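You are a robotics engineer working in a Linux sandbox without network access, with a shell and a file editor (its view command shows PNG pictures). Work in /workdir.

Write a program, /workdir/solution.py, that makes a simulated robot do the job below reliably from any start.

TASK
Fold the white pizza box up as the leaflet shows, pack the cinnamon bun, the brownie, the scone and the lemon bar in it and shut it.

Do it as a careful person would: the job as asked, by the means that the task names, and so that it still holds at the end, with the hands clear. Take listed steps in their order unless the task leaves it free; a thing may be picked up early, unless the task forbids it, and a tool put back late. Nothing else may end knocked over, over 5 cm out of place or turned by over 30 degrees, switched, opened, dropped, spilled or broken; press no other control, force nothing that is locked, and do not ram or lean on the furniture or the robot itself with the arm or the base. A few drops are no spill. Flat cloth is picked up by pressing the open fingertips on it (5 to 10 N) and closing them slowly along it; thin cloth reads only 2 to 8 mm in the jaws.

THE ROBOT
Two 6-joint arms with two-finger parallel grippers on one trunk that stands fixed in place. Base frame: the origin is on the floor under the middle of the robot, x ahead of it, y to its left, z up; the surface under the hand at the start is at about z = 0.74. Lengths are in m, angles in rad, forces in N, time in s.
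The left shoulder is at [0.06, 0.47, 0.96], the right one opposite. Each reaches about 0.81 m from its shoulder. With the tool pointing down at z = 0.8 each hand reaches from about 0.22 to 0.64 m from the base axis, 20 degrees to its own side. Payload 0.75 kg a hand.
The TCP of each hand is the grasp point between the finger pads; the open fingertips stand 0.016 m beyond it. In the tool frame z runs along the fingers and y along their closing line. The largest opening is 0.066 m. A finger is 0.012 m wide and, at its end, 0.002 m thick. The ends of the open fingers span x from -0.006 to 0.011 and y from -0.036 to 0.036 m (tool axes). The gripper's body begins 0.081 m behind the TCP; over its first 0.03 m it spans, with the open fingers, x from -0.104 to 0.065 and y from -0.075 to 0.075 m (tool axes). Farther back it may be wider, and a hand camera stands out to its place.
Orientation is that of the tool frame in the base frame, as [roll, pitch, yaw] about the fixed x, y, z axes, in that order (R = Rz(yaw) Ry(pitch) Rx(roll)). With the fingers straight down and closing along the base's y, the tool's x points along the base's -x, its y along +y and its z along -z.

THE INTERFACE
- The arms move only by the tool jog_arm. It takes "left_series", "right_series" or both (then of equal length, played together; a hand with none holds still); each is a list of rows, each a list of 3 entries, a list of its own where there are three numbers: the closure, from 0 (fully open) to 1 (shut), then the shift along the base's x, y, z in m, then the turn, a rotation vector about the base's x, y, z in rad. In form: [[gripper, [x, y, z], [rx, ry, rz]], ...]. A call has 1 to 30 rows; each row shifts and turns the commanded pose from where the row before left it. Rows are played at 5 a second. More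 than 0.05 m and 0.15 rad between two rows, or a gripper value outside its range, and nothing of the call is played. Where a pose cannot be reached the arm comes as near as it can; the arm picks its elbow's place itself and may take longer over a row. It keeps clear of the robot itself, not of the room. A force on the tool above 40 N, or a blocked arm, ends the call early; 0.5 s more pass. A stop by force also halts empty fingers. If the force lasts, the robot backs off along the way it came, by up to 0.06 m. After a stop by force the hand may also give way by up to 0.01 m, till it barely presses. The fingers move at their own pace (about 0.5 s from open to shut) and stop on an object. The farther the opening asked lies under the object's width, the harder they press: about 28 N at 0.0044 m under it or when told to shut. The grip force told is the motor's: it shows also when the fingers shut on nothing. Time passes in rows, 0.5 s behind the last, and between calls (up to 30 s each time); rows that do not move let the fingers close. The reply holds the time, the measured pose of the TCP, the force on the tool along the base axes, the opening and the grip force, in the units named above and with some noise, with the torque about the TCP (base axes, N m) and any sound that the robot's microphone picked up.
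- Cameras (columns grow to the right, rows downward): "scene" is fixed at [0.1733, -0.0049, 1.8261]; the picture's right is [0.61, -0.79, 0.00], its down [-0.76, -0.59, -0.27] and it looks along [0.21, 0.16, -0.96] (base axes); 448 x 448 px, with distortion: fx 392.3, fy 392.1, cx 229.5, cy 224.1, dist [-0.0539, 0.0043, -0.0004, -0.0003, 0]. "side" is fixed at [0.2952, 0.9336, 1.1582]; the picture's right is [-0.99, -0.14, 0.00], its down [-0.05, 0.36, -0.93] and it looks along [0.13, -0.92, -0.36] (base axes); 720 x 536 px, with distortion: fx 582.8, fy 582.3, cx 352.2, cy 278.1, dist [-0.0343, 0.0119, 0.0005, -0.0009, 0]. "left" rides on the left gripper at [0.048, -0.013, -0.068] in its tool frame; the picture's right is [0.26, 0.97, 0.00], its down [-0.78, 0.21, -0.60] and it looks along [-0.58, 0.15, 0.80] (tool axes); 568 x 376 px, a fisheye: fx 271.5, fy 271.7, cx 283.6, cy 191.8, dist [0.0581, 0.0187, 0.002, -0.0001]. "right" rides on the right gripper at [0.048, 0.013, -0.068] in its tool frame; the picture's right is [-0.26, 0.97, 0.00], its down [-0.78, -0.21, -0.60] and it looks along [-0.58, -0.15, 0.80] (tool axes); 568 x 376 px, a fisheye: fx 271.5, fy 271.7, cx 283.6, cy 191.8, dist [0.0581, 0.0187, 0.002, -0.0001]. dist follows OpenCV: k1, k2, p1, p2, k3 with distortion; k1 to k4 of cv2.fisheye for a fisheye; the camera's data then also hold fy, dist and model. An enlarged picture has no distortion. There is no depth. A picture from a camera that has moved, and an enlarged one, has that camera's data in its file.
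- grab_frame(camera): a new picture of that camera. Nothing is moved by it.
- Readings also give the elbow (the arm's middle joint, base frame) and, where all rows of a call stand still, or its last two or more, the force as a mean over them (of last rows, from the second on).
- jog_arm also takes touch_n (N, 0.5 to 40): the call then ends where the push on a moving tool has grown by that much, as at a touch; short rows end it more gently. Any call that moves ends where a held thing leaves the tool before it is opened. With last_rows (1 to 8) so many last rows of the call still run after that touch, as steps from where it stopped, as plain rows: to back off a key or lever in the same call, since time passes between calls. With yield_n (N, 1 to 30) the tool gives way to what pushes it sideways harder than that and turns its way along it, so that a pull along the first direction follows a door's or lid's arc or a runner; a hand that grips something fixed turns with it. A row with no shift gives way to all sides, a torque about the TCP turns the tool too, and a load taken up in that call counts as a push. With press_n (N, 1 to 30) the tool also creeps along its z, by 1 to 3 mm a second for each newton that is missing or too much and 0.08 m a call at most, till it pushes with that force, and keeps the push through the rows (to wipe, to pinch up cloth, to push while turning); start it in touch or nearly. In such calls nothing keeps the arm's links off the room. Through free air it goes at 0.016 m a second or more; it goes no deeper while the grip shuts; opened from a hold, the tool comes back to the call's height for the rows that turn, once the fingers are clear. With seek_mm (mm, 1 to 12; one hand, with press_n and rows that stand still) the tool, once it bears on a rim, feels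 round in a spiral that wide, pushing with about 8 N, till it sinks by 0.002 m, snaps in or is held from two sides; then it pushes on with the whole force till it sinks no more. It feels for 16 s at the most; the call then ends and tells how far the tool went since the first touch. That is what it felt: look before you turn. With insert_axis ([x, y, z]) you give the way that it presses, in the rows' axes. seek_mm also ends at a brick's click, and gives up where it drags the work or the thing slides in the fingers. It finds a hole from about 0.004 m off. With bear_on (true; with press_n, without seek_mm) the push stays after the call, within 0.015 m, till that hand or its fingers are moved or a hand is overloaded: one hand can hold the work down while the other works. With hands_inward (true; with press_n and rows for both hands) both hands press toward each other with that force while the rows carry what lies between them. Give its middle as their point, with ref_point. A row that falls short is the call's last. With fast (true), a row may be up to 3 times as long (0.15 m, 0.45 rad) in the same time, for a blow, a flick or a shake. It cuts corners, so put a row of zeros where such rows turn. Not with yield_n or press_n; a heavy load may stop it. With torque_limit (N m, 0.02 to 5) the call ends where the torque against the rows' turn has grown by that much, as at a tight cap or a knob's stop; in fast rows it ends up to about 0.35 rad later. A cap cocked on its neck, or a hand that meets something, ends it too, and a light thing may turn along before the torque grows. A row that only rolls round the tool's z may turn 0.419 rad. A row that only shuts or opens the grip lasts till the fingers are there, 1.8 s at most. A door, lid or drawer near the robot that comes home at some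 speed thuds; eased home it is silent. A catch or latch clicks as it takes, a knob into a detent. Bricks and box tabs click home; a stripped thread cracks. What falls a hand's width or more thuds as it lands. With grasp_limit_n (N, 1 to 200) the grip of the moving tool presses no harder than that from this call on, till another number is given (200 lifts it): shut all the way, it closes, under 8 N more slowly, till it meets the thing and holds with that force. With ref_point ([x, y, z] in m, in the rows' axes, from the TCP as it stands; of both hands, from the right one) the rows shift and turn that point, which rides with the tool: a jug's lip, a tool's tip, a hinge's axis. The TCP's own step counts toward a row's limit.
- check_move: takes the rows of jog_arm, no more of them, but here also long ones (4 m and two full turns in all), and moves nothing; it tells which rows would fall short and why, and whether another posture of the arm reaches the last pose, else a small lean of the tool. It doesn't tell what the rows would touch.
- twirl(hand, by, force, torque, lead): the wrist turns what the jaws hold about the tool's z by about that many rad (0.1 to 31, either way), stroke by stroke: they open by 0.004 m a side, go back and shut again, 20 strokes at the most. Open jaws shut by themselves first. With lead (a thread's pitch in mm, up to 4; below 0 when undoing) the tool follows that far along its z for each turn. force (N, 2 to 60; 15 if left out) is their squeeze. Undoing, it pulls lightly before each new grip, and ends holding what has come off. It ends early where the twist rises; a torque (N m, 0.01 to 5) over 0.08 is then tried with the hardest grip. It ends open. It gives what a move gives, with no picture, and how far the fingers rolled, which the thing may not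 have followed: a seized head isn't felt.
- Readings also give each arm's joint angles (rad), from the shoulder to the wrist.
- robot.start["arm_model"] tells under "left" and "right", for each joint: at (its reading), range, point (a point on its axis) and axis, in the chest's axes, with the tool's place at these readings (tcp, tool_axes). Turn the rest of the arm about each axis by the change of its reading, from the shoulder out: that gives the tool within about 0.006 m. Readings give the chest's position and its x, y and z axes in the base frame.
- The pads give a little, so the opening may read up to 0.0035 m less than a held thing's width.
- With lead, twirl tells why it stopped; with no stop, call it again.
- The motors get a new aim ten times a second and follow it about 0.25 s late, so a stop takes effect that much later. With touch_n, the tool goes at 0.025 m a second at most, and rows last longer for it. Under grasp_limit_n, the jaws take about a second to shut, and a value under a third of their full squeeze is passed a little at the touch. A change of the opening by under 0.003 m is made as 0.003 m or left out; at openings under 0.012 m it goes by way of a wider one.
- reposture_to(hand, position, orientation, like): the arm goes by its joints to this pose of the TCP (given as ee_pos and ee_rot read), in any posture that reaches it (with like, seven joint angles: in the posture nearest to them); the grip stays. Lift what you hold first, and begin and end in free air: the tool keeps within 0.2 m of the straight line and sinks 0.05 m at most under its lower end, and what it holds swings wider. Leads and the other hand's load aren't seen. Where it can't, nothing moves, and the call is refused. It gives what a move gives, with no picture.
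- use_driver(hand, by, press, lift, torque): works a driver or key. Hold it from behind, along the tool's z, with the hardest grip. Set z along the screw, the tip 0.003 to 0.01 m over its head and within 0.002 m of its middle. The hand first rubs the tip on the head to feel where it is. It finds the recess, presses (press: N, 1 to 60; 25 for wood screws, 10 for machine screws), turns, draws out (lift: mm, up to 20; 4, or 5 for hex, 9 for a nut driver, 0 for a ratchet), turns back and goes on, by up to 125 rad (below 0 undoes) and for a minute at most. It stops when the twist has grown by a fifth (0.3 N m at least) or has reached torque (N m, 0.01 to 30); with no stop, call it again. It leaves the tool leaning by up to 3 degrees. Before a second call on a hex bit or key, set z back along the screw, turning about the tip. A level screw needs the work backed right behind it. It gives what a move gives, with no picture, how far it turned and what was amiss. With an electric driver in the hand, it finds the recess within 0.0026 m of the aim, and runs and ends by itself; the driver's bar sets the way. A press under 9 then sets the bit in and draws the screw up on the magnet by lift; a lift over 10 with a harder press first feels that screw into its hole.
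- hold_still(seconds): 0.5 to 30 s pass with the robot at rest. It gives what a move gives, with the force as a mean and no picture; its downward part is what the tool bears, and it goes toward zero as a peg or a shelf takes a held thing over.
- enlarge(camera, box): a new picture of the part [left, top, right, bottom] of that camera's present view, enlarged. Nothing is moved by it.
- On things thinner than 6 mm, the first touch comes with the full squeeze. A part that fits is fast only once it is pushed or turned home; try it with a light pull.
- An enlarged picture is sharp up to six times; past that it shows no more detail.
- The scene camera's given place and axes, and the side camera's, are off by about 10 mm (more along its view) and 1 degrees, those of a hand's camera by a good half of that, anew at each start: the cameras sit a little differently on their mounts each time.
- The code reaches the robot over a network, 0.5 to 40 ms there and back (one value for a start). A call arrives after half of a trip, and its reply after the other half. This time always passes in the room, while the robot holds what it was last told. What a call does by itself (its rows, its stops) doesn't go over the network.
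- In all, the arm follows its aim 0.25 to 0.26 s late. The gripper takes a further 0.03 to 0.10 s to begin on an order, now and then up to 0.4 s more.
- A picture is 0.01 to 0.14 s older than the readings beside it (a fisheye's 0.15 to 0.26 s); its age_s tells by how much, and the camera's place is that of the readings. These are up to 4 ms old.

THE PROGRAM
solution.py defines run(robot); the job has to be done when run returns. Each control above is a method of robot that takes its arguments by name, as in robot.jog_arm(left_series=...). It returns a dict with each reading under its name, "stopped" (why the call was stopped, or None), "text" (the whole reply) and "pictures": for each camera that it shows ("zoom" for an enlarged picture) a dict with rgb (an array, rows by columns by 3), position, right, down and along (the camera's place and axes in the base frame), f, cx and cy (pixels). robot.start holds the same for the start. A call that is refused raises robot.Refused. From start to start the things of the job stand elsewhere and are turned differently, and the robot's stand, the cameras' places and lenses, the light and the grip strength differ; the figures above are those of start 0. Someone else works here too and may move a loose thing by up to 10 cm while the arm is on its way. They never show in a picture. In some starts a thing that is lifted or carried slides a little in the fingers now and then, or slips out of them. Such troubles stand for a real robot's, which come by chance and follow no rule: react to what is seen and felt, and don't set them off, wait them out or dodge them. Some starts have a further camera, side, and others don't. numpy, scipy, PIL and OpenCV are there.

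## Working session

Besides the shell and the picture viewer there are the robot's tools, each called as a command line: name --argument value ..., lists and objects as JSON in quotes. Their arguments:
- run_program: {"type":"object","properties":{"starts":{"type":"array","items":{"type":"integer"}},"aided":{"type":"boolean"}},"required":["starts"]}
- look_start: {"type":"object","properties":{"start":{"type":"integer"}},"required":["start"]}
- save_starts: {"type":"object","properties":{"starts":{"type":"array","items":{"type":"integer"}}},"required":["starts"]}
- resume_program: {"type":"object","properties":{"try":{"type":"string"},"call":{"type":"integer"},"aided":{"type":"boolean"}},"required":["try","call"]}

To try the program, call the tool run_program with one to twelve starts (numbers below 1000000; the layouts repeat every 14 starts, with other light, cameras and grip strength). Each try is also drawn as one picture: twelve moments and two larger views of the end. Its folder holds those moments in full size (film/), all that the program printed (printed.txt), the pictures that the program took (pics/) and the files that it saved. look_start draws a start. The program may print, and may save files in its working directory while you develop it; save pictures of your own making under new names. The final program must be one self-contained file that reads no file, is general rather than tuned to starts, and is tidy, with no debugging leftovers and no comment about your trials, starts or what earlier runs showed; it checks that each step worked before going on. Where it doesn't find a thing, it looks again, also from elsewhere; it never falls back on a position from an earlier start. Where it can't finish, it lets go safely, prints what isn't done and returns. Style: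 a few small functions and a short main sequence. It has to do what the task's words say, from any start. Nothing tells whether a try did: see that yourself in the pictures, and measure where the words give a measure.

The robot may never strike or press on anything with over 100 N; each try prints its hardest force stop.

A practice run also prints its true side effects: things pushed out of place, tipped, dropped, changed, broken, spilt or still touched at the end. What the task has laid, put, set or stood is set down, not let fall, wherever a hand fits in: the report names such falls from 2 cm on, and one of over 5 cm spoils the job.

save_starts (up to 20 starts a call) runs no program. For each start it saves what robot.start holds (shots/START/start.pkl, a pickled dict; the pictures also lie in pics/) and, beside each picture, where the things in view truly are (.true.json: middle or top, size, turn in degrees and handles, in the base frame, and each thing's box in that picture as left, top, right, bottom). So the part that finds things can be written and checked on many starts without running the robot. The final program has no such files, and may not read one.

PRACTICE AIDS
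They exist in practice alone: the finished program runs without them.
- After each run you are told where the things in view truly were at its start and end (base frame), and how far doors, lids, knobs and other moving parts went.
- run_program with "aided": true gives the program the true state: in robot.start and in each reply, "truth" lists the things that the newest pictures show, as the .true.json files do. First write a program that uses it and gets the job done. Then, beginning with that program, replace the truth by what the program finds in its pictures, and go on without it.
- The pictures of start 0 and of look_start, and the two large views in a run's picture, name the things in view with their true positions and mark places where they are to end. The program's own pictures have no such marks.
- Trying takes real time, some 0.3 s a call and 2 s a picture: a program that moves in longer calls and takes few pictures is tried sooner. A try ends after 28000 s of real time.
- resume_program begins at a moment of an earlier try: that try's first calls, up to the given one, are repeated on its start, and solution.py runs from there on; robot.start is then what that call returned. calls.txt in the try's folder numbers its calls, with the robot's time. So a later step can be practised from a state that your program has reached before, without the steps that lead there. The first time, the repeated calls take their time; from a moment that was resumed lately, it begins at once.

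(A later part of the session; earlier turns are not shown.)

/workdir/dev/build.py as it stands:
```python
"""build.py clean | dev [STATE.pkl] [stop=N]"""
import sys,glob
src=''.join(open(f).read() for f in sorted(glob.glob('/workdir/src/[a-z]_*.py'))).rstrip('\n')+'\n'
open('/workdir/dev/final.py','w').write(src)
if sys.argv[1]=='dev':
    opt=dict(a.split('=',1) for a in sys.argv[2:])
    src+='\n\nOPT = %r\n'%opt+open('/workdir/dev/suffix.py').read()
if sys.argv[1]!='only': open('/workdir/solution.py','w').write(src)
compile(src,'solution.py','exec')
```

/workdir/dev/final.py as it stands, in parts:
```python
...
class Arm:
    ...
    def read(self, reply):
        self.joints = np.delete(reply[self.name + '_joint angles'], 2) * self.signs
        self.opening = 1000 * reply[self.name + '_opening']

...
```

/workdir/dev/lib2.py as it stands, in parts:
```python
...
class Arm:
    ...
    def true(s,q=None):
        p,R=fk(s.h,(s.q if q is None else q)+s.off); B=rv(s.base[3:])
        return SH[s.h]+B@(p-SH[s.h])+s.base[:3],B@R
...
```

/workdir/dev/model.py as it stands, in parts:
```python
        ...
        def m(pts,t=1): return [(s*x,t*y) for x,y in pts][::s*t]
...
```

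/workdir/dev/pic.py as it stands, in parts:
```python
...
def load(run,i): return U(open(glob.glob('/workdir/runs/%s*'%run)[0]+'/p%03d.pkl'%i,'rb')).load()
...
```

View /workdir/tmp/m0.png

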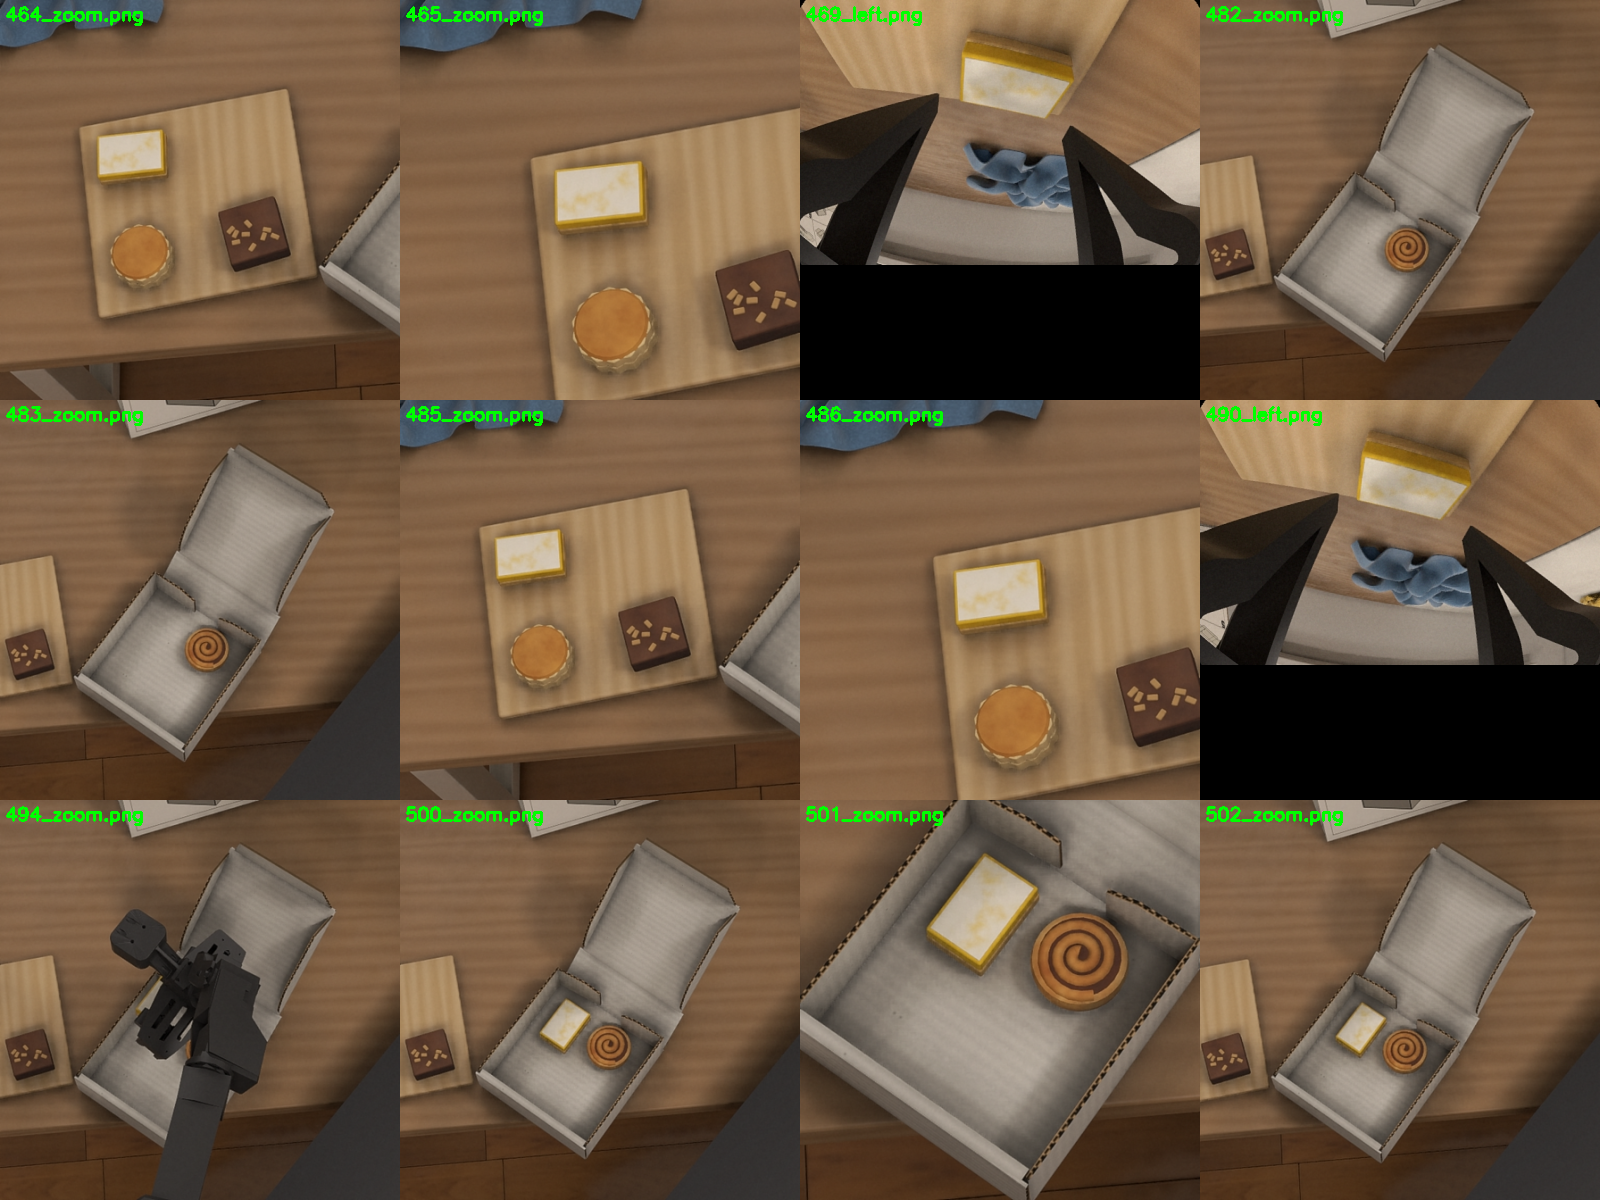

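View /workdir/tmp/m.png

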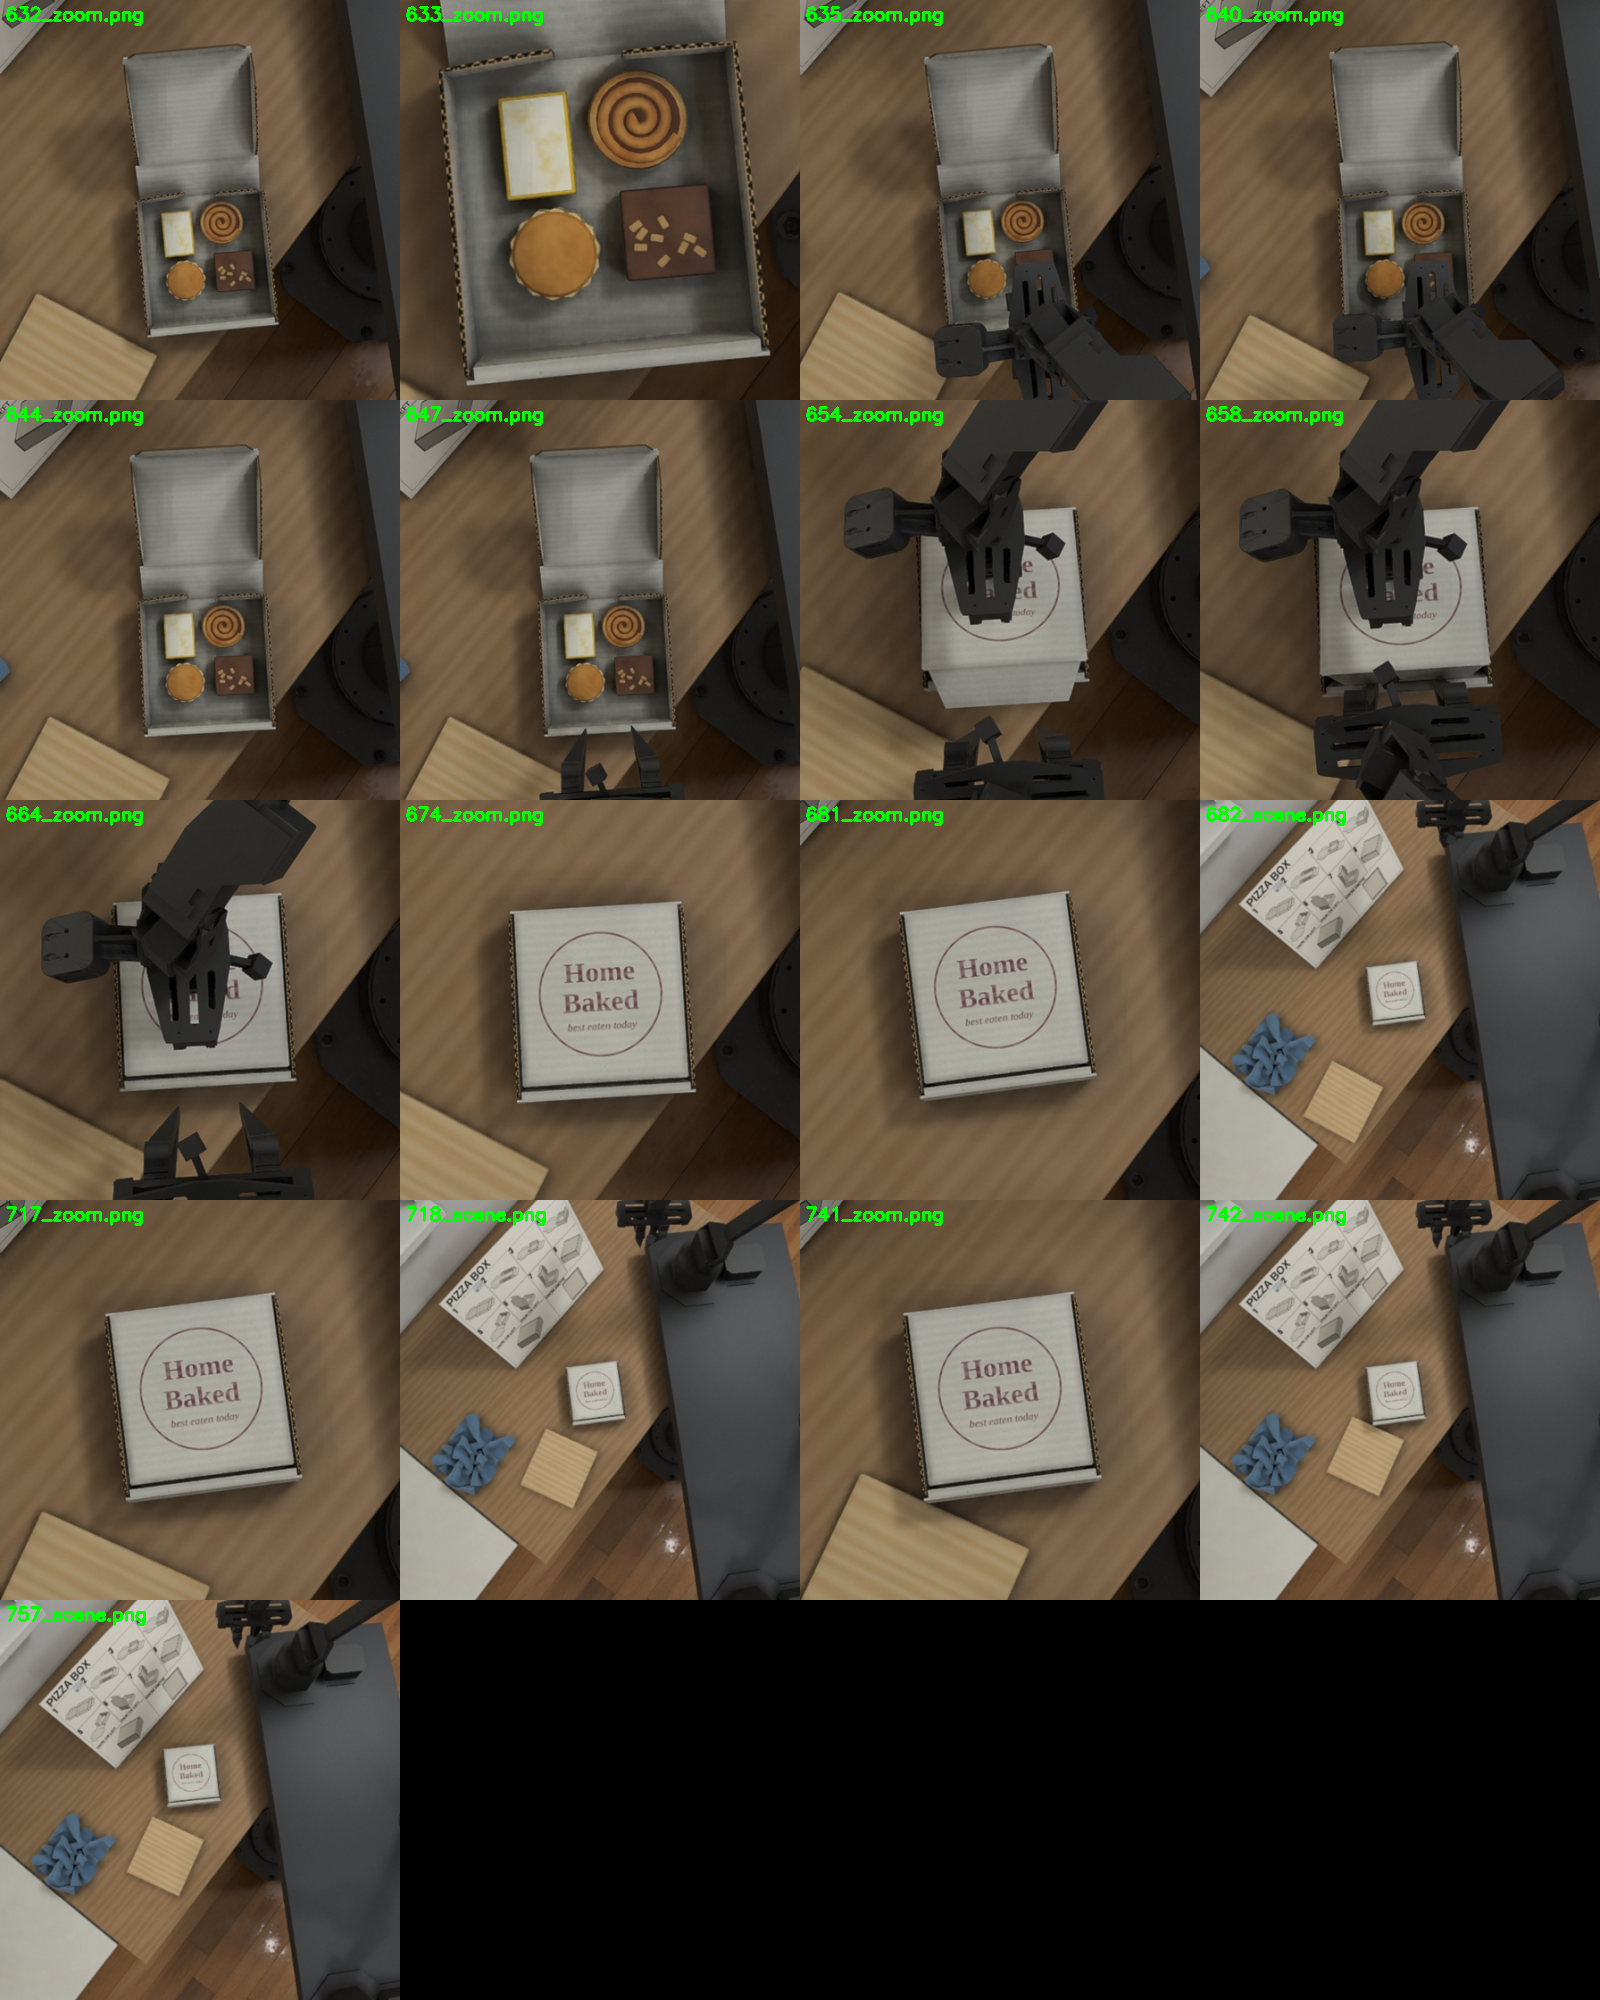

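```bash
cd /workdir && cat > tmp/leaf.py <<'EOF'
import sys,glob,pickle,re,numpy as np
class U(pickle.Unpickler):
    def persistent_load(s,n): return type(n,(),{})
for r in sorted(glob.glob('/workdir/runs/0[67]*_start*')):
    st=int(r.split('start')[1])
    if st%14 not in (8,9,10,12): continue
    last=None; out=[]
    try: tr=open(r+'/trace.txt').read()
    except: continue
    for f in sorted(glob.glob(r+'/p[0-9]*.pkl')):
        try: d=U(open(f,'rb')).load()
        except Exception as e: continue
        for t in d['truth']:
            if 'leaflet' in t['name']:
                c=np.round(1000*np.array(t['centre'])).astype(int).tolist()
                if c!=last:
                    n=int(f[-7:-4]); m=re.search(r'pic %d call \d+ (.*)'%n,tr)
                    out.append((n,c,m and m[1])); last=c
    if out: print(r[-12:],st%14,out)
EOF
python3 tmp/leaf.py
```

```text
/066_start22 8 [(1, [627, -459, 873], 'scene find_blank:700')]
/066_start23 9 [(1, [587, -429, 873], 'scene find_blank:700'), (57, [588, -429, 873], 'scene look:679'), (60, [604, -433, 873], 'scene look:679')]
/066_start26 12 [(28, [634, -372, 873], 'right calibrate:759')]
/067_start36 8 [(1, [627, -459, 873], 'scene find_blank:700'), (42, [628, -460, 873], 'scene look:679'), (47, [628, -461, 873], 'scene look:679')]
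/068_start38 10 [(1, [531, -487, 873], 'scene find_blank:740')]
/068_start51 9 [(1, [587, -429, 873], 'scene find_blank:740'), (43, [588, -429, 873], 'scene look:712'), (46, [589, -429, 873], 'scene look:712')]
/068_start52 10 [(1, [531, -487, 873], 'scene find_blank:740')]
/069_start38 10 [(1, [531, -487, 873], 'scene find_blank:739')]
/069_start54 12 [(26, [634, -372, 873], 'right calibrate:800')]
/069_start66 10 [(1, [531, -487, 873], 'scene find_blank:739')]
/070_start38 10 [(1, [531, -487, 873], 'scene find_blank:743'), (38, [534, -490, 873], 'scene look:715'), (67, [534, -491, 873], 'scene look:715'), (72, [541, -496, 873], 'scene look:715')]
/070_start54 12 [(26, [634, -372, 873], 'right calibrate:804')]
/070_start64 8 [(1, [627, -459, 873], 'scene find_blank:743')]
/070_start65 9 [(1, [587, -429, 873], 'scene find_blank:743'), (43, [588, -430, 873], 'scene look:715'), (48, [603, -432, 873], 'scene look:715')]
/070_start66 10 [(1, [531, -487, 873], 'scene find_blank:743'), (56, [533, -489, 873], 'scene look:715')]
/070_start80 10 [(1, [531, -487, 873], 'scene find_blank:743')]
071_start108 10 [(1, [531, -487, 873], 'scene find_blank:742')]
/071_start38 10 [(1, [531, -487, 873], 'scene find_blank:742')]
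/071_start66 10 [(1, [531, -487, 873], 'scene find_blank:742')]
/071_start94 10 [(1, [531, -487, 873], 'scene find_blank:742')]
```

View /workdir/runs/075_start149/film.png

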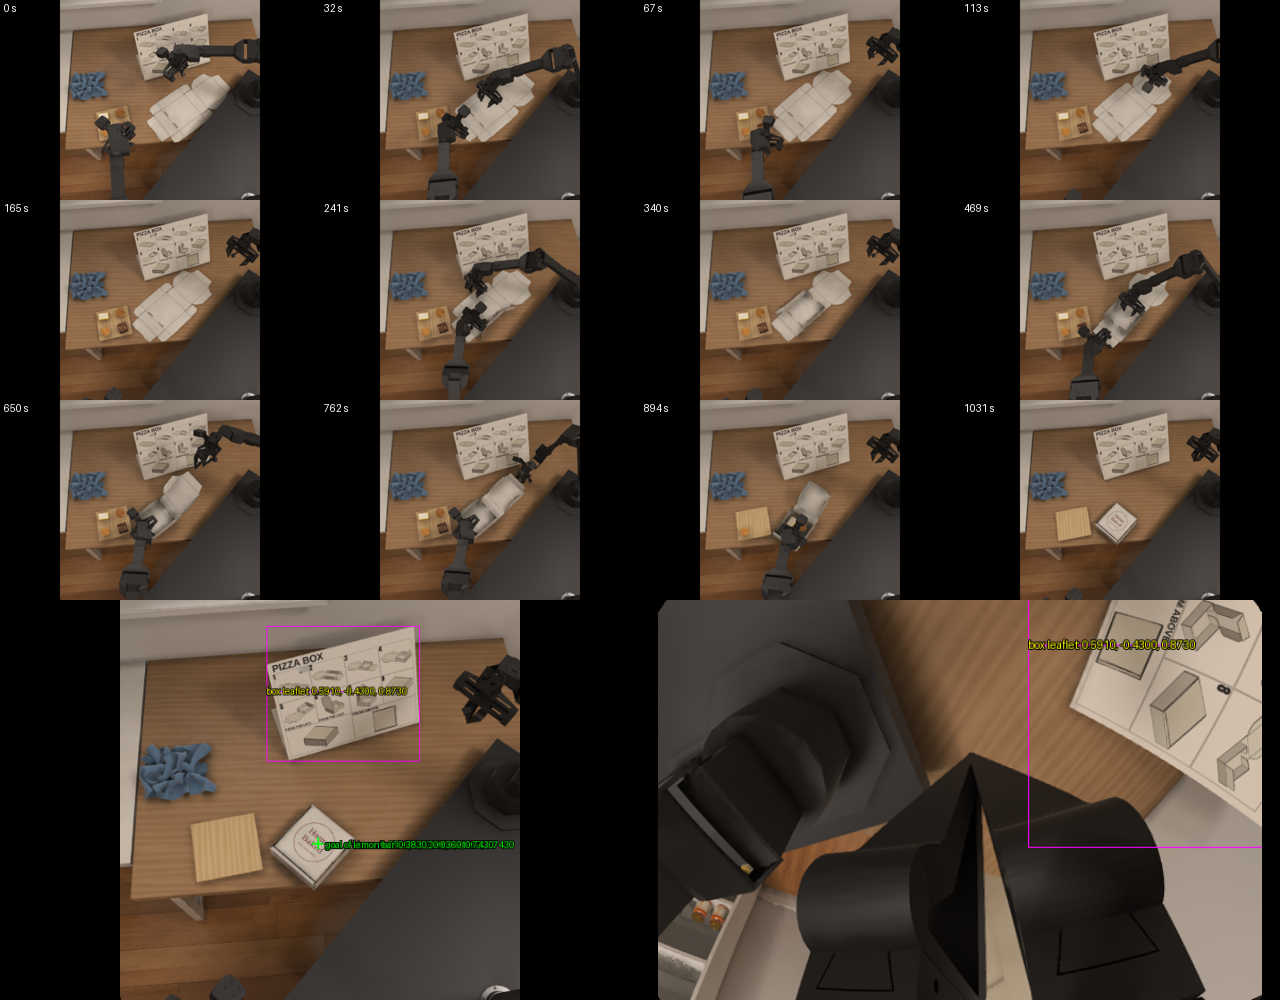

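```bash
cd /workdir && show(){ awk -v a="pic $2 " -v b="pic $3 " 'index($0,a){p=1} p{print} index($0,b){exit}' runs/$1/trace.txt | grep -vE "^  food" | cut -c1-135; echo; }; show 070_start65 42 48; show 070_start38 69 72; grep -E "JOB|pic (3[5-8]|6[5-9]|7[0-2]) " runs/070_start38/trace.txt | head -24; grep -E "JOB|pic (5[3-6]) " runs/070_start66/trace.txt | head -12
```

```text
  pic 42 call 137 scene look:715
  L42 [ 404.2 -125.1   -5.3] moved [-0.   0.2  0.1] mis 0.03 err [-2.8  0.9 -0.3]  0.5s
c138 203s fold_side:1087 | l e[1 1 1] F[ -1   2 -24] o50.1 | r e[-1  2  2] F[ 2  2 -2] o50.4
c139 207s fold_side:1090 | l e[0 1 0] F[ -9   7 -21] o49.8 | r e[1 3 8] F[ 11   9 -20] o21.0
c140 214s fold_side:1092 | l e[0 1 0] F[ -7   6 -24] o49.8 | r e[4 3 3] F[ 4  2 -9] o20.2
c141 216s fold_side:1094 | l e[-1  1  0] F[  0   0 -11] o49.8 | r e[2 0 0] F[-1  1  2] o49.8
c142 218s fold_side:1096 | l e[-1  2 -2] F[-1  0  3] o50.1 | r e[2 0 2] F[0 0 3] o49.8
c143 222s fold_side:1097 | l e[-1  0  0] F[-3  0 -1] o50.1 | r e[ 0 -2  1] F[-1 -1 -2] o49.8
c144 223s reposture:585 | l e[-1  1 -2] F[ 1 -1  1] o50.1
c145 223s reposture:585 | r e[ 0 -2 -1] F[-1  1 -2] o49.8
  pic 43 call 146 scene look:715
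  L43 [ 404.5 -124.4   -5.2] moved [0.3 0.7 0.1] mis 0.02 err [-2.5  1.6 -0.2]  NS=89/90 NFE=-27/? NBE=-27/-27 2.3s
JOB 5 fold the far side wall call 146 223s
c147 229s slide:939 | l e[ 0 -2  7] F[ 4 -5  0] o45.9 | r e[-1  0 -2] F[2 4 0] o45.9
  pic 44 call 148 scene look:715
  L44 [ 404.3 -124.7   -5.2] moved [-0.2 -0.3 -0. ] mis 0.03 err [-2.7  1.3 -0.2]  0.5s
c149 231s slide:942 | l e[-3  1 -1] F[ 1  1 -2] o45.9 | r e[-2 -1 -2] F[ 0 -1 -2] o45.9
c150 232s feel:917 | l e[-4  3  1] F[  4  -5 -23] o45.1 | r e[-4 -3  0] F[  2   3 -21] o45.6
c151 234s slide:947 | l e[2 4 0] F[ 1 -2 -8] o46.2 | r e[-1 -2  1] F[ 2  1 -1] o45.9
c152 236s slide:948 | l e[1 2 1] F[0 0 2] o45.9 | r e[ 2 -1  1] F[0 0 4] o45.9
  pic 45 call 153 scene look:715
  L45 [ 398.6 -128.    -4.9] moved [ 6.6 -0.  -0.9] mis 0.02 err [-3.4  1.   0.1]  0.6s
c154 240s start_far_side:1058 | l e[ 1  2 -1] F[-1  1 -2] o40.0 | r e[2 1 2] F[ 7  4 -2] o39.8
  pic 46 call 155 scene look:715
  L46 [ 398.7 -128.    -4.8] moved [ 0.1 -0.   0.1] mis 0.06 err [-3.3  1.   0.2]  0.9s
c156 243s start_far_side:1060 | l e[ 1 -1  1] F[ 4 -4 -3] o40.0 | r e[-1  0  5] F[  3   1 -27] o39.5
c157 246s start_far_side:1061 | l e[ 0 -2  2] F[ 3 -3 -3] o2.2
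c158 248s start_far_side:1062 | l e[ 2 -1  1] F[10 -8  2] o2.2
c159 253s start_far_side:1063 | l e[ 2 -1  1] F[ 7 -8  1] o2.2 | r e[-1  0  5] F[  6   4 -28] o39.5
c160 254s start_far_side:1064 | l e[1 0 1] F[-8  9  5] o2.5
c161 256s start_far_side:1065 | r e[1 2 2] F[ 0 -1  2] o39.8
c162 259s start_far_side:1066 | l e[-1  1 -2] F[-3  3  4] o36.4
c163 262s start_far_side:1067 | l e[1 0 2] F[ 6 -6 -1] o44.2 | r e[1 3 2] F[ 6  4 -1] o49.8
  pic 47 call 164 scene look:715
  L47 [ 398.3 -126.8   -5. ] moved [-0.4  1.3 -0.2] mis 0.05 err [-2.7  1.2  0. ]  0.6s
c165 265s fold_side:1087 | l e[-1  2  0] F[  0   1 -22] o44.2 | r e[ 0 -2 -1] F[ 0  1 -2] o49.8
c166 270s fold_side:1090 | l e[-1  1 -1] F[  7  -4 -17] o44.5 | r e[8 1 9] F[ -4   1 -19] o20.2
c167 277s fold_side:1092 | l e[-1  1  0] F[  6  -4 -17] o44.5 | r e[5 1 4] F[ -4  -1 -13] o20.4
c168 279s fold_side:1094 | l e[0 1 1] F[ -2   1 -10] o44.5 | r e[ 0  1 -1] F[0 0 3] o50.4
c169 281s fold_side:1096 | l e[ 3 -2  2] F[0 0 3] o44.2 | r e[-1  1  0] F[0 0 3] o50.4
c170 285s fold_side:1097 | l e[-1 -1  1] F[-2  1 -2] o44.2 | r e[-2  1 -2] F[-2 -2 -2] o50.4
c171 285s reposture:585 | l e[-1  0 -2] F[ 0 -1 -1] o44.2
c172 286s reposture:585 | r e[-3  0 -4] F[2 0 0] o50.4
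  pic 48 call 173 scene look:715

  pic 69 call 286 scene look:715
  L69 [ 404.6 -128.    -5.3] moved [ 8.6 -0.   1.7] mis 0.08 err [ 2.6  1.  -0.3]  NS=78/92 NFE=-3/-36 NBE=0/-36 0.8s
c287 400s start_far_side:1058 | l e[1 0 1] F[-5  6  3] o40.0 | r e[0 1 2] F[7 4 0] o39.8
  pic 70 call 288 scene look:715
  L70 [ 404.7 -128.6   -5.2] moved [ 0.2 -0.5  0.1] mis 0.11 err [ 2.7  0.4 -0.2]  NS=78/92 NFE=-3/-36 NBE=0/-36 0.8s
c289 403s start_far_side:1060 | l e[-2  0  4] F[ 4 -3 -3] o40.0 | r e[-1 -1  4] F[  3   2 -25] o39.6
c290 406s start_far_side:1061 | l e[3 0 5] F[ 0  0 -1] o2.2
c291 409s start_far_side:1062 | l e[5 1 0] F[ 7 -6  3] o2.6
c292 413s start_far_side:1063 | l e[6 2 0] F[ 6 -5  4] o2.4 | r e[-1  0  4] F[  4   2 -27] o39.4
c293 415s start_far_side:1064 | l e[4 2 1] F[-9  9  4] o2.4
c294 417s start_far_side:1065 | r e[3 3 2] F[0 1 2] o39.8
c295 420s start_far_side:1066 | l e[0 1 1] F[-5  4  3] o36.2
c296 423s start_far_side:1067 | l e[-1 -1  3] F[ 6 -7 -1] o44.2 | r e[0 1 2] F[ 7  5 -1] o49.8
  pic 71 call 297 scene look:715
  L71 [ 401.6 -127.3   -4.8] moved [-3.1  1.3  0.5] mis 0.10 err [2.6 0.7 0.2]  NS=78/92 NFE=-3/-36 NBE=0/-36 0.6s
c298 426s fold_side:1087 | l e[-1  2  0] F[ -2   0 -26] o43.8 | r e[-1 -1 -1] F[-1  0 -2] o49.8
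c299 431s fold_side:1090 | l e[1 3 0] F[  7  -3 -16] o43.8 | r e[7 0 8] F[ -5   0 -18] o20.0
c300 438s fold_side:1092 | l e[1 3 0] F[  7  -4 -16] o43.8 | r e[4 0 5] F[ -5  -1 -14] o20.4
c301 440s fold_side:1094 | l e[0 2 0] F[  6  -7 -14] o43.8 | r e[0 2 0] F[0 0 4] o49.8
c302 442s fold_side:1096 | l e[ 2 -1 -2] F[1 0 3] o44.2 | r e[0 2 2] F[1 0 4] o49.8
c303 446s fold_side:1097 | l e[ 1 -1  2] F[-3  1 -1] o44.2 | r e[-1  1  1] F[-2 -1 -2] o49.8
c304 446s reposture:585 | l e[ 0 -1  0] F[ 0  2 -2] o44.2
c305 447s reposture:585 | r e[-1  0 -1] F[ 0  0 -3] o49.8
  pic 72 call 306 scene look:715

JOB 0 find the blank call 0 0s
JOB 1 slide the blank into reach call 4 4s
  pic 35 call 169 scene look:715
  pic 36 call 171 scene look:715
  pic 37 call 176 scene look:715
JOB 2 calibrate the arms call 176 207s
  pic 38 call 180 scene look:715
JOB 3 place the blank call 249 332s
JOB 4 fold the near side wall call 262 348s
  pic 65 call 264 scene look:715
  pic 66 call 270 scene look:715
  pic 67 call 279 scene look:715
JOB 5 fold the far side wall call 279 384s
  pic 68 call 281 scene look:715
  pic 69 call 286 scene look:715
  pic 70 call 288 scene look:715
  pic 71 call 297 scene look:715
  pic 72 call 306 scene look:715
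JOB 6 fold the far back ear call 306 447s
JOB 7 fold the near back ear call 322 488s
JOB 8 fold the far front ear call 352 544s
JOB 9 fold the near front ear call 385 604s
JOB 10 raise the front wall call 415 666s
JOB 11 roll the front wall over call 433 712s
JOB 0 find the blank call 0 0s
JOB 1 slide the blank into reach call 4 4s
JOB 2 calibrate the arms call 116 137s
JOB 3 place the blank call 189 259s
  pic 53 call 217 scene look:715
JOB 4 fold the near side wall call 217 291s
  pic 54 call 219 scene look:715
  pic 55 call 225 scene look:715
  pic 56 call 234 scene look:715
JOB 5 fold the far side wall call 234 327s
JOB 6 fold the far back ear call 268 398s
JOB 7 fold the near back ear call 284 439s
```

```bash
cd /workdir && python3 - <<'EOF'
import json,glob
for k in (8,9,10,12,0,3):
    f=glob.glob(f'/workdir/shots/{k}/pics/*scene.true.json')
    d=json.load(open(f[0])); T=d if isinstance(d,list) else d.get('things',d)
    print(k,[t for t in T if 'leaflet' in t['name']])
EOF
ls shots/9/pics; ls dev tmp | tr '\n' ' '
```

```text
8 []
9 []
10 []
12 []
0 []
3 []
000_left.json
000_left.png
000_left.true.json
000_right.json
000_right.png
000_right.true.json
000_scene.json
000_scene.png
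000_scene.true.json
000_side.json
000_side.png
000_side.true.json
dev: __pycache__ an1.py an2.py an3.py an4.py an5.py an6.py blank.py build.py cam.py clear.py drift.py dry.py dry2.py ed.py feas.py final.py geom0.py geom1.py kin.py lib0.py lib1.py lib2.py model.py mont.py pic.py plot.py reach.py steps.py suffix.py tops.py trueposes.npy  tmp: a.py a.txt a10.pkl a3.pkl al.py b.txt b10.pkl b3.pkl brd.py brd2.py bs.py bs2.py bs3.py bs4.py cal.pkl cls.py cls2.py cmp.py crowd.py d.pkl d1.py d10.txt d2.py d3.py d3.txt d4.py d8.txt dry.txt e.py e1.py e2.py e3.py e4.py e70.py e71.py e72.py e73.py ends.py est.py est2.py est3.py far.py fb.py food.pkl hv.py lc.py leaf.py lf.py lv.py m.png m0.png m2.png mr.py mv.py obs.pkl p.sh pk.py room0.png room1.png room10.png room11.png room2.png room3.png room4.png room5.png room6.png room7.png room8.png room9.png s1.py s2.py s3.py s4.py seq.py solution_074.py t.sh t1.py t2.py t3.py t4.py t5.py t6.py t7.py v1.py v2.py v3.py v4.py wide.py wide2.py 
```

```bash
cd /workdir && python3 - <<'EOF'
import pickle,glob,json
class U(pickle.Unpickler):
    def persistent_load(s,n): return type(n,(),{})
for r in ('070_start65','070_start38','070_start64'):
    d=U(open(f'/workdir/runs/{r}/p001.pkl','rb')).load()
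    print([t for t in d['truth'] if 'leaflet' in t['name']])
EOF
sed -n 1,60p dev/clear.py; python3 - <<'EOF'
import cv2,numpy as np
a=cv2.imread('/workdir/shots/9/pics/000_side.png'); b=cv2.imread('/workdir/shots/9/pics/000_scene.png')
b=cv2.resize(b,(536,536)); cv2.imwrite('/workdir/tmp/m.png',np.hstack([a,b]))
EOF
```

```text
[{'name': 'box leaflet', 'centre': [0.587, -0.429, 0.873], 'size': [0.42, 0.193, 0.265], 'yaw': -121.0, 'tilt': 0, 'foot_top_z': [0.74, 1.005]}]
[{'name': 'box leaflet', 'centre': [0.531, -0.487, 0.873], 'size': [0.42, 0.193, 0.265], 'yaw': -137.0, 'tilt': 0, 'foot_top_z': [0.74, 1.005]}]
[{'name': 'box leaflet', 'centre': [0.627, -0.459, 0.873], 'size': [0.42, 0.193, 0.265], 'yaw': -148.0, 'tilt': 0, 'foot_top_z': [0.74, 1.005]}]
"""clearance checks and drawings (development only)"""
import numpy as np, cv2
from scipy.spatial import cKDTree
from model import *
def _box(x0,x1,y0,y1,z0,z1,st=0.006):
    g=[np.linspace(a,b,max(2,int((b-a)/st)+2)) for a,b in ((x0,x1),(y0,y1),(z0,z1))]
    P=np.stack(np.meshgrid(*g,indexing='ij'),-1).reshape(-1,3)
    e=np.zeros(len(P),bool)
    for k in range(3): e|=(P[:,k]==g[k][0])|(P[:,k]==g[k][-1])
    return P[e]
BODY={'rail':_box(-.02,.03,-.075,.075,-.111,-.078),'house':_box(-.028,.028,-.03,.03,-.2,-.111),'d405':np.r_[_box(-.118,-.065,-.022,.022,-.155,-.098),_box(-.07,-.02,-.015,.015,-.14,-.11)]}
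def _finger():
    P=[]
    zs=[-.078,-.055,-.035,.016]
    for z in np.linspace(-.078,.016,24):
        x0,x1,y0,y1=[np.interp(z,zs,v) for v in ([-.036,-.030,-.022,-.0025],[.03,.033,.026,.0095],[.007,.007,.005,0],[.028,.028,.023,.0015])]
        P+=[[x,y,z] for x in np.linspace(x0,x1,6) for y in (y0,y1)]+[[x,(y0+y1)/2,z] for x in (x0,x1)]
    return np.array(P)
FING=_finger()
def parts(h,p,R,op,q=None):
    s=0.013*(1 if h=='right' else -1)
    D=dict(BODY,fish=_box(.03,.065,s-.014,s+.014,-.095,-.06))
    D['f+']=FING+[0,op/2,0]; D['f-']=(FING+[0,op/2,0])*[1,-1,1]
    D={k:v@R.T+p for k,v in D.items()}
    if q is not None:
        _,_,P,_=chain(h,q); e,w=P[2],P[3]; a=unit(w-e); u=unit(np.cross(a,[0.1,0.2,1])); v=np.cross(a,u)
        D['fore']=np.array([e+t*(w-e)+0.033*(np.cos(k)*u+np.sin(k)*v) for t in np.linspace(0,1.08,30) for k in np.arange(12)*0.524])
    return D
def handhand(A,B):
    best=(9,'')
    for a,P in A.items():
        t=cKDTree(P)
        for b,Q in B.items(): best=min(best,(t.query(Q)[0].min(),a+'/'+b))
    return best
def static(A):
    best=(9,'')
    for a,P in A.items():
        if a[0]=='f' and a[1] in '+-': d=9
        else: d=P[:,2].min()-TABLE
        best=min(best,(d,a+'/table'))
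        dx,dz=P[:,0]-0.2,P[:,2]-0.833
        best=min(best,(np.where((dx<0)&(dz<0),np.maximum(dx,dz),np.hypot(np.maximum(dx,0),np.maximum(dz,0))).min(),a+'/platform'))
    return best
def tobox(P,box): return (P-box.world([0,0,0]))@box.axes()*1000
def topanels(A,fr,ang,thr=8):
    out=[]
    for n,(R,t) in frames(ang).items():
        poly=np.array(PANELS[n][3],'f4')
        for a,P in A.items():
            L=(tobox(P,fr)-t)@R; dz=np.abs(L[:,2]-1.5)-1.5
            k=(dz<thr)&(L[:,:2]>poly.min(0)-thr).all(1)&(L[:,:2]<poly.max(0)+thr).all(1)
            if not k.any(): continue
            dp=np.array([-cv2.pointPolygonTest(poly,(float(x),float(y)),True) for x,y in L[k,:2]])
            d=np.hypot(np.maximum(dp,0),np.maximum(dz[k],0)).min()
            if d<thr: out.append((round(d),a+'/'+n))
    return sorted(out)
def draw(hands,fr,ang,title='',k=0.8,size=(400,300)):
    ims=[]
    for ax,org in (((1,0),(0.58,0.5)),((1,2),(0.58,0.92)),((0,2),(0.5,0.92))):
        im=np.full((size[1],size[0],3),255,'u1')
```

View /workdir/tmp/m.png

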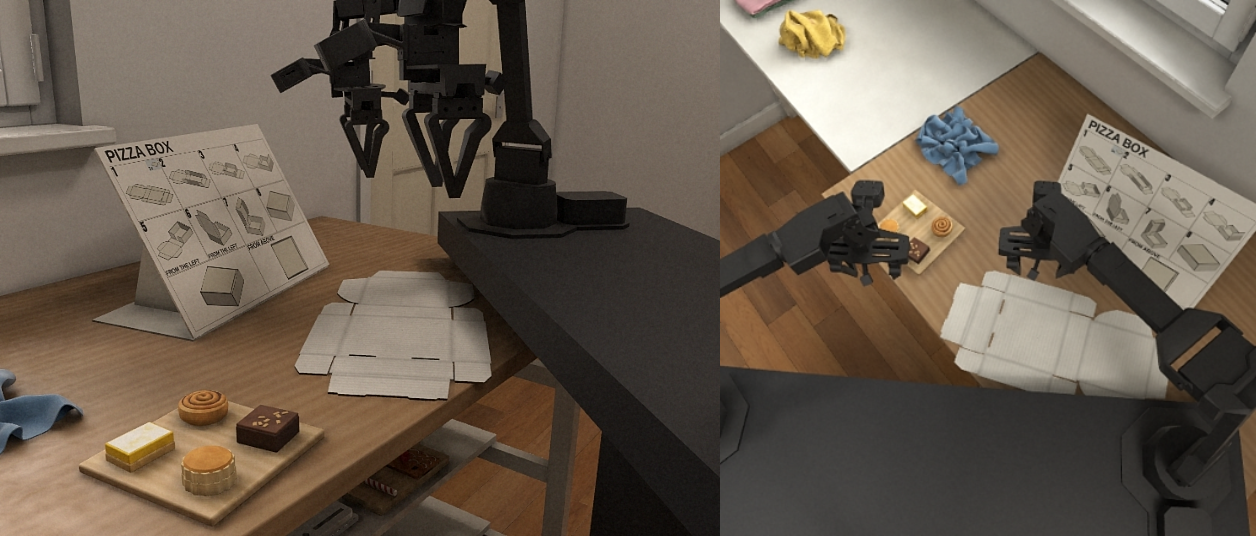

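```bash
cd /workdir && python3 - <<'EOF'
import pickle,cv2,numpy as np
class U(pickle.Unpickler):
    def persistent_load(s,n): return type(n,(),{})
ims=[]
for r,ns in (('070_start65',(43,45,46,47,48)),('070_start38',(37,38,71,72))):
  for n in ns:
    d=U(open(f'/workdir/runs/{r}/p{n:03d}.pkl','rb')).load()
    print(r,n,[(t['centre'],t['yaw']) for t in d['truth'] if 'leaflet' in t['name']])
    im=cv2.resize(np.ascontiguousarray(d['p']['rgb'][...,::-1]),(533,533),interpolation=cv2.INTER_AREA); cv2.putText(im,f'{r[4:]} {n}',(5,20),0,.6,(0,255,0),2); ims.append(im)
cv2.imwrite('/workdir/tmp/m.png',np.vstack([np.hstack(ims[k:k+3]) for k in (0,3,6)]))
EOF
```

```text
070_start65 43 [([0.588, -0.43, 0.873], -121.0)]
070_start65 45 []
070_start65 46 []
070_start65 47 []
070_start65 48 [([0.603, -0.432, 0.873], -123.0)]
070_start38 37 []
070_start38 38 [([0.534, -0.49, 0.873], -137.0)]
070_start38 71 []
070_start38 72 [([0.541, -0.496, 0.873], -137.0)]
```

View /workdir/tmp/m.png

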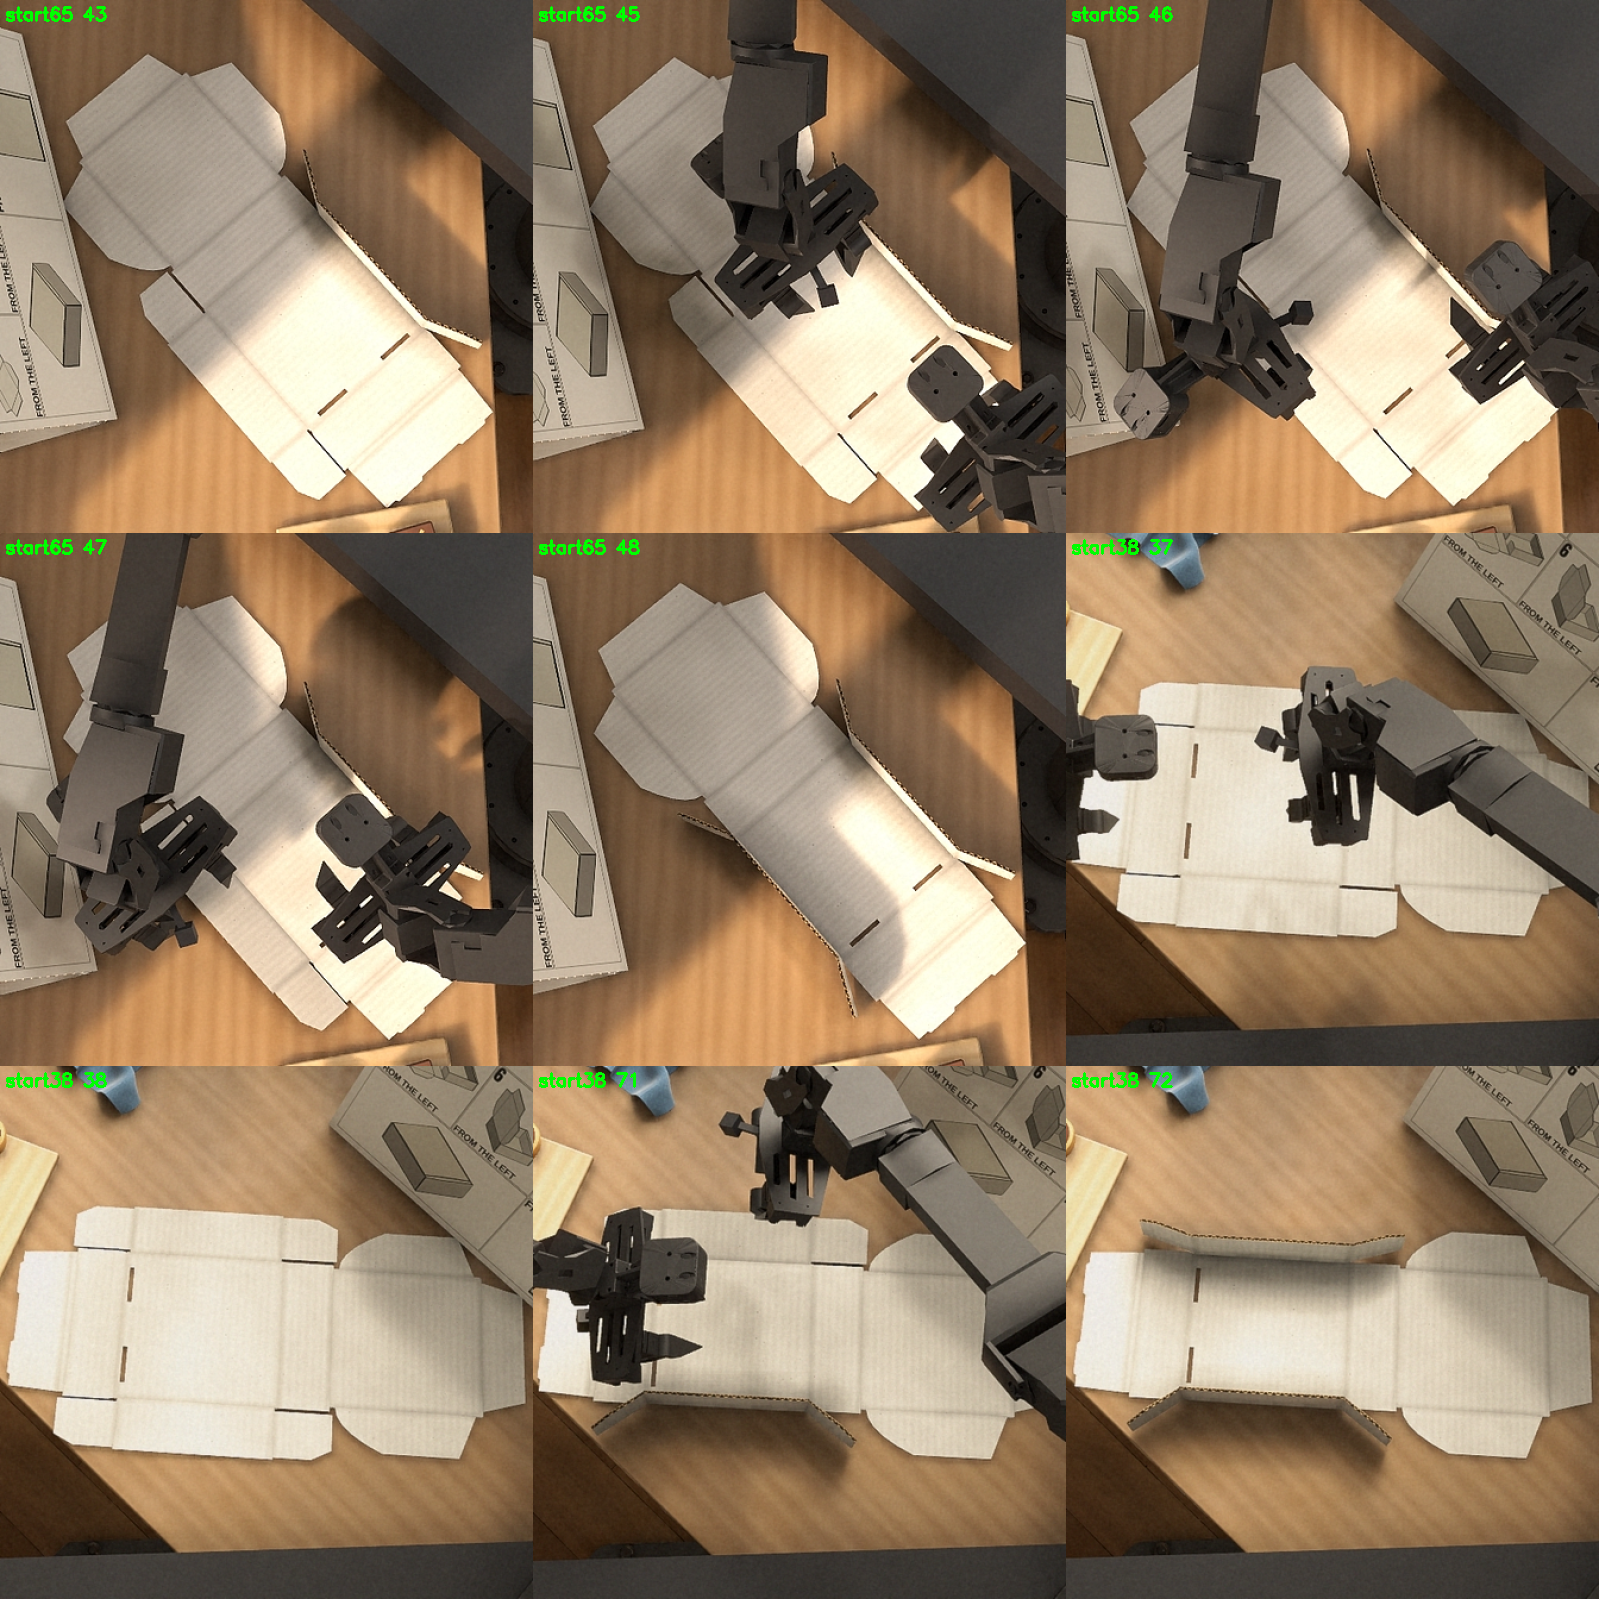

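```bash
cd /workdir && python3 dev/build.py dev stop=3
```

```text
(no output)
```

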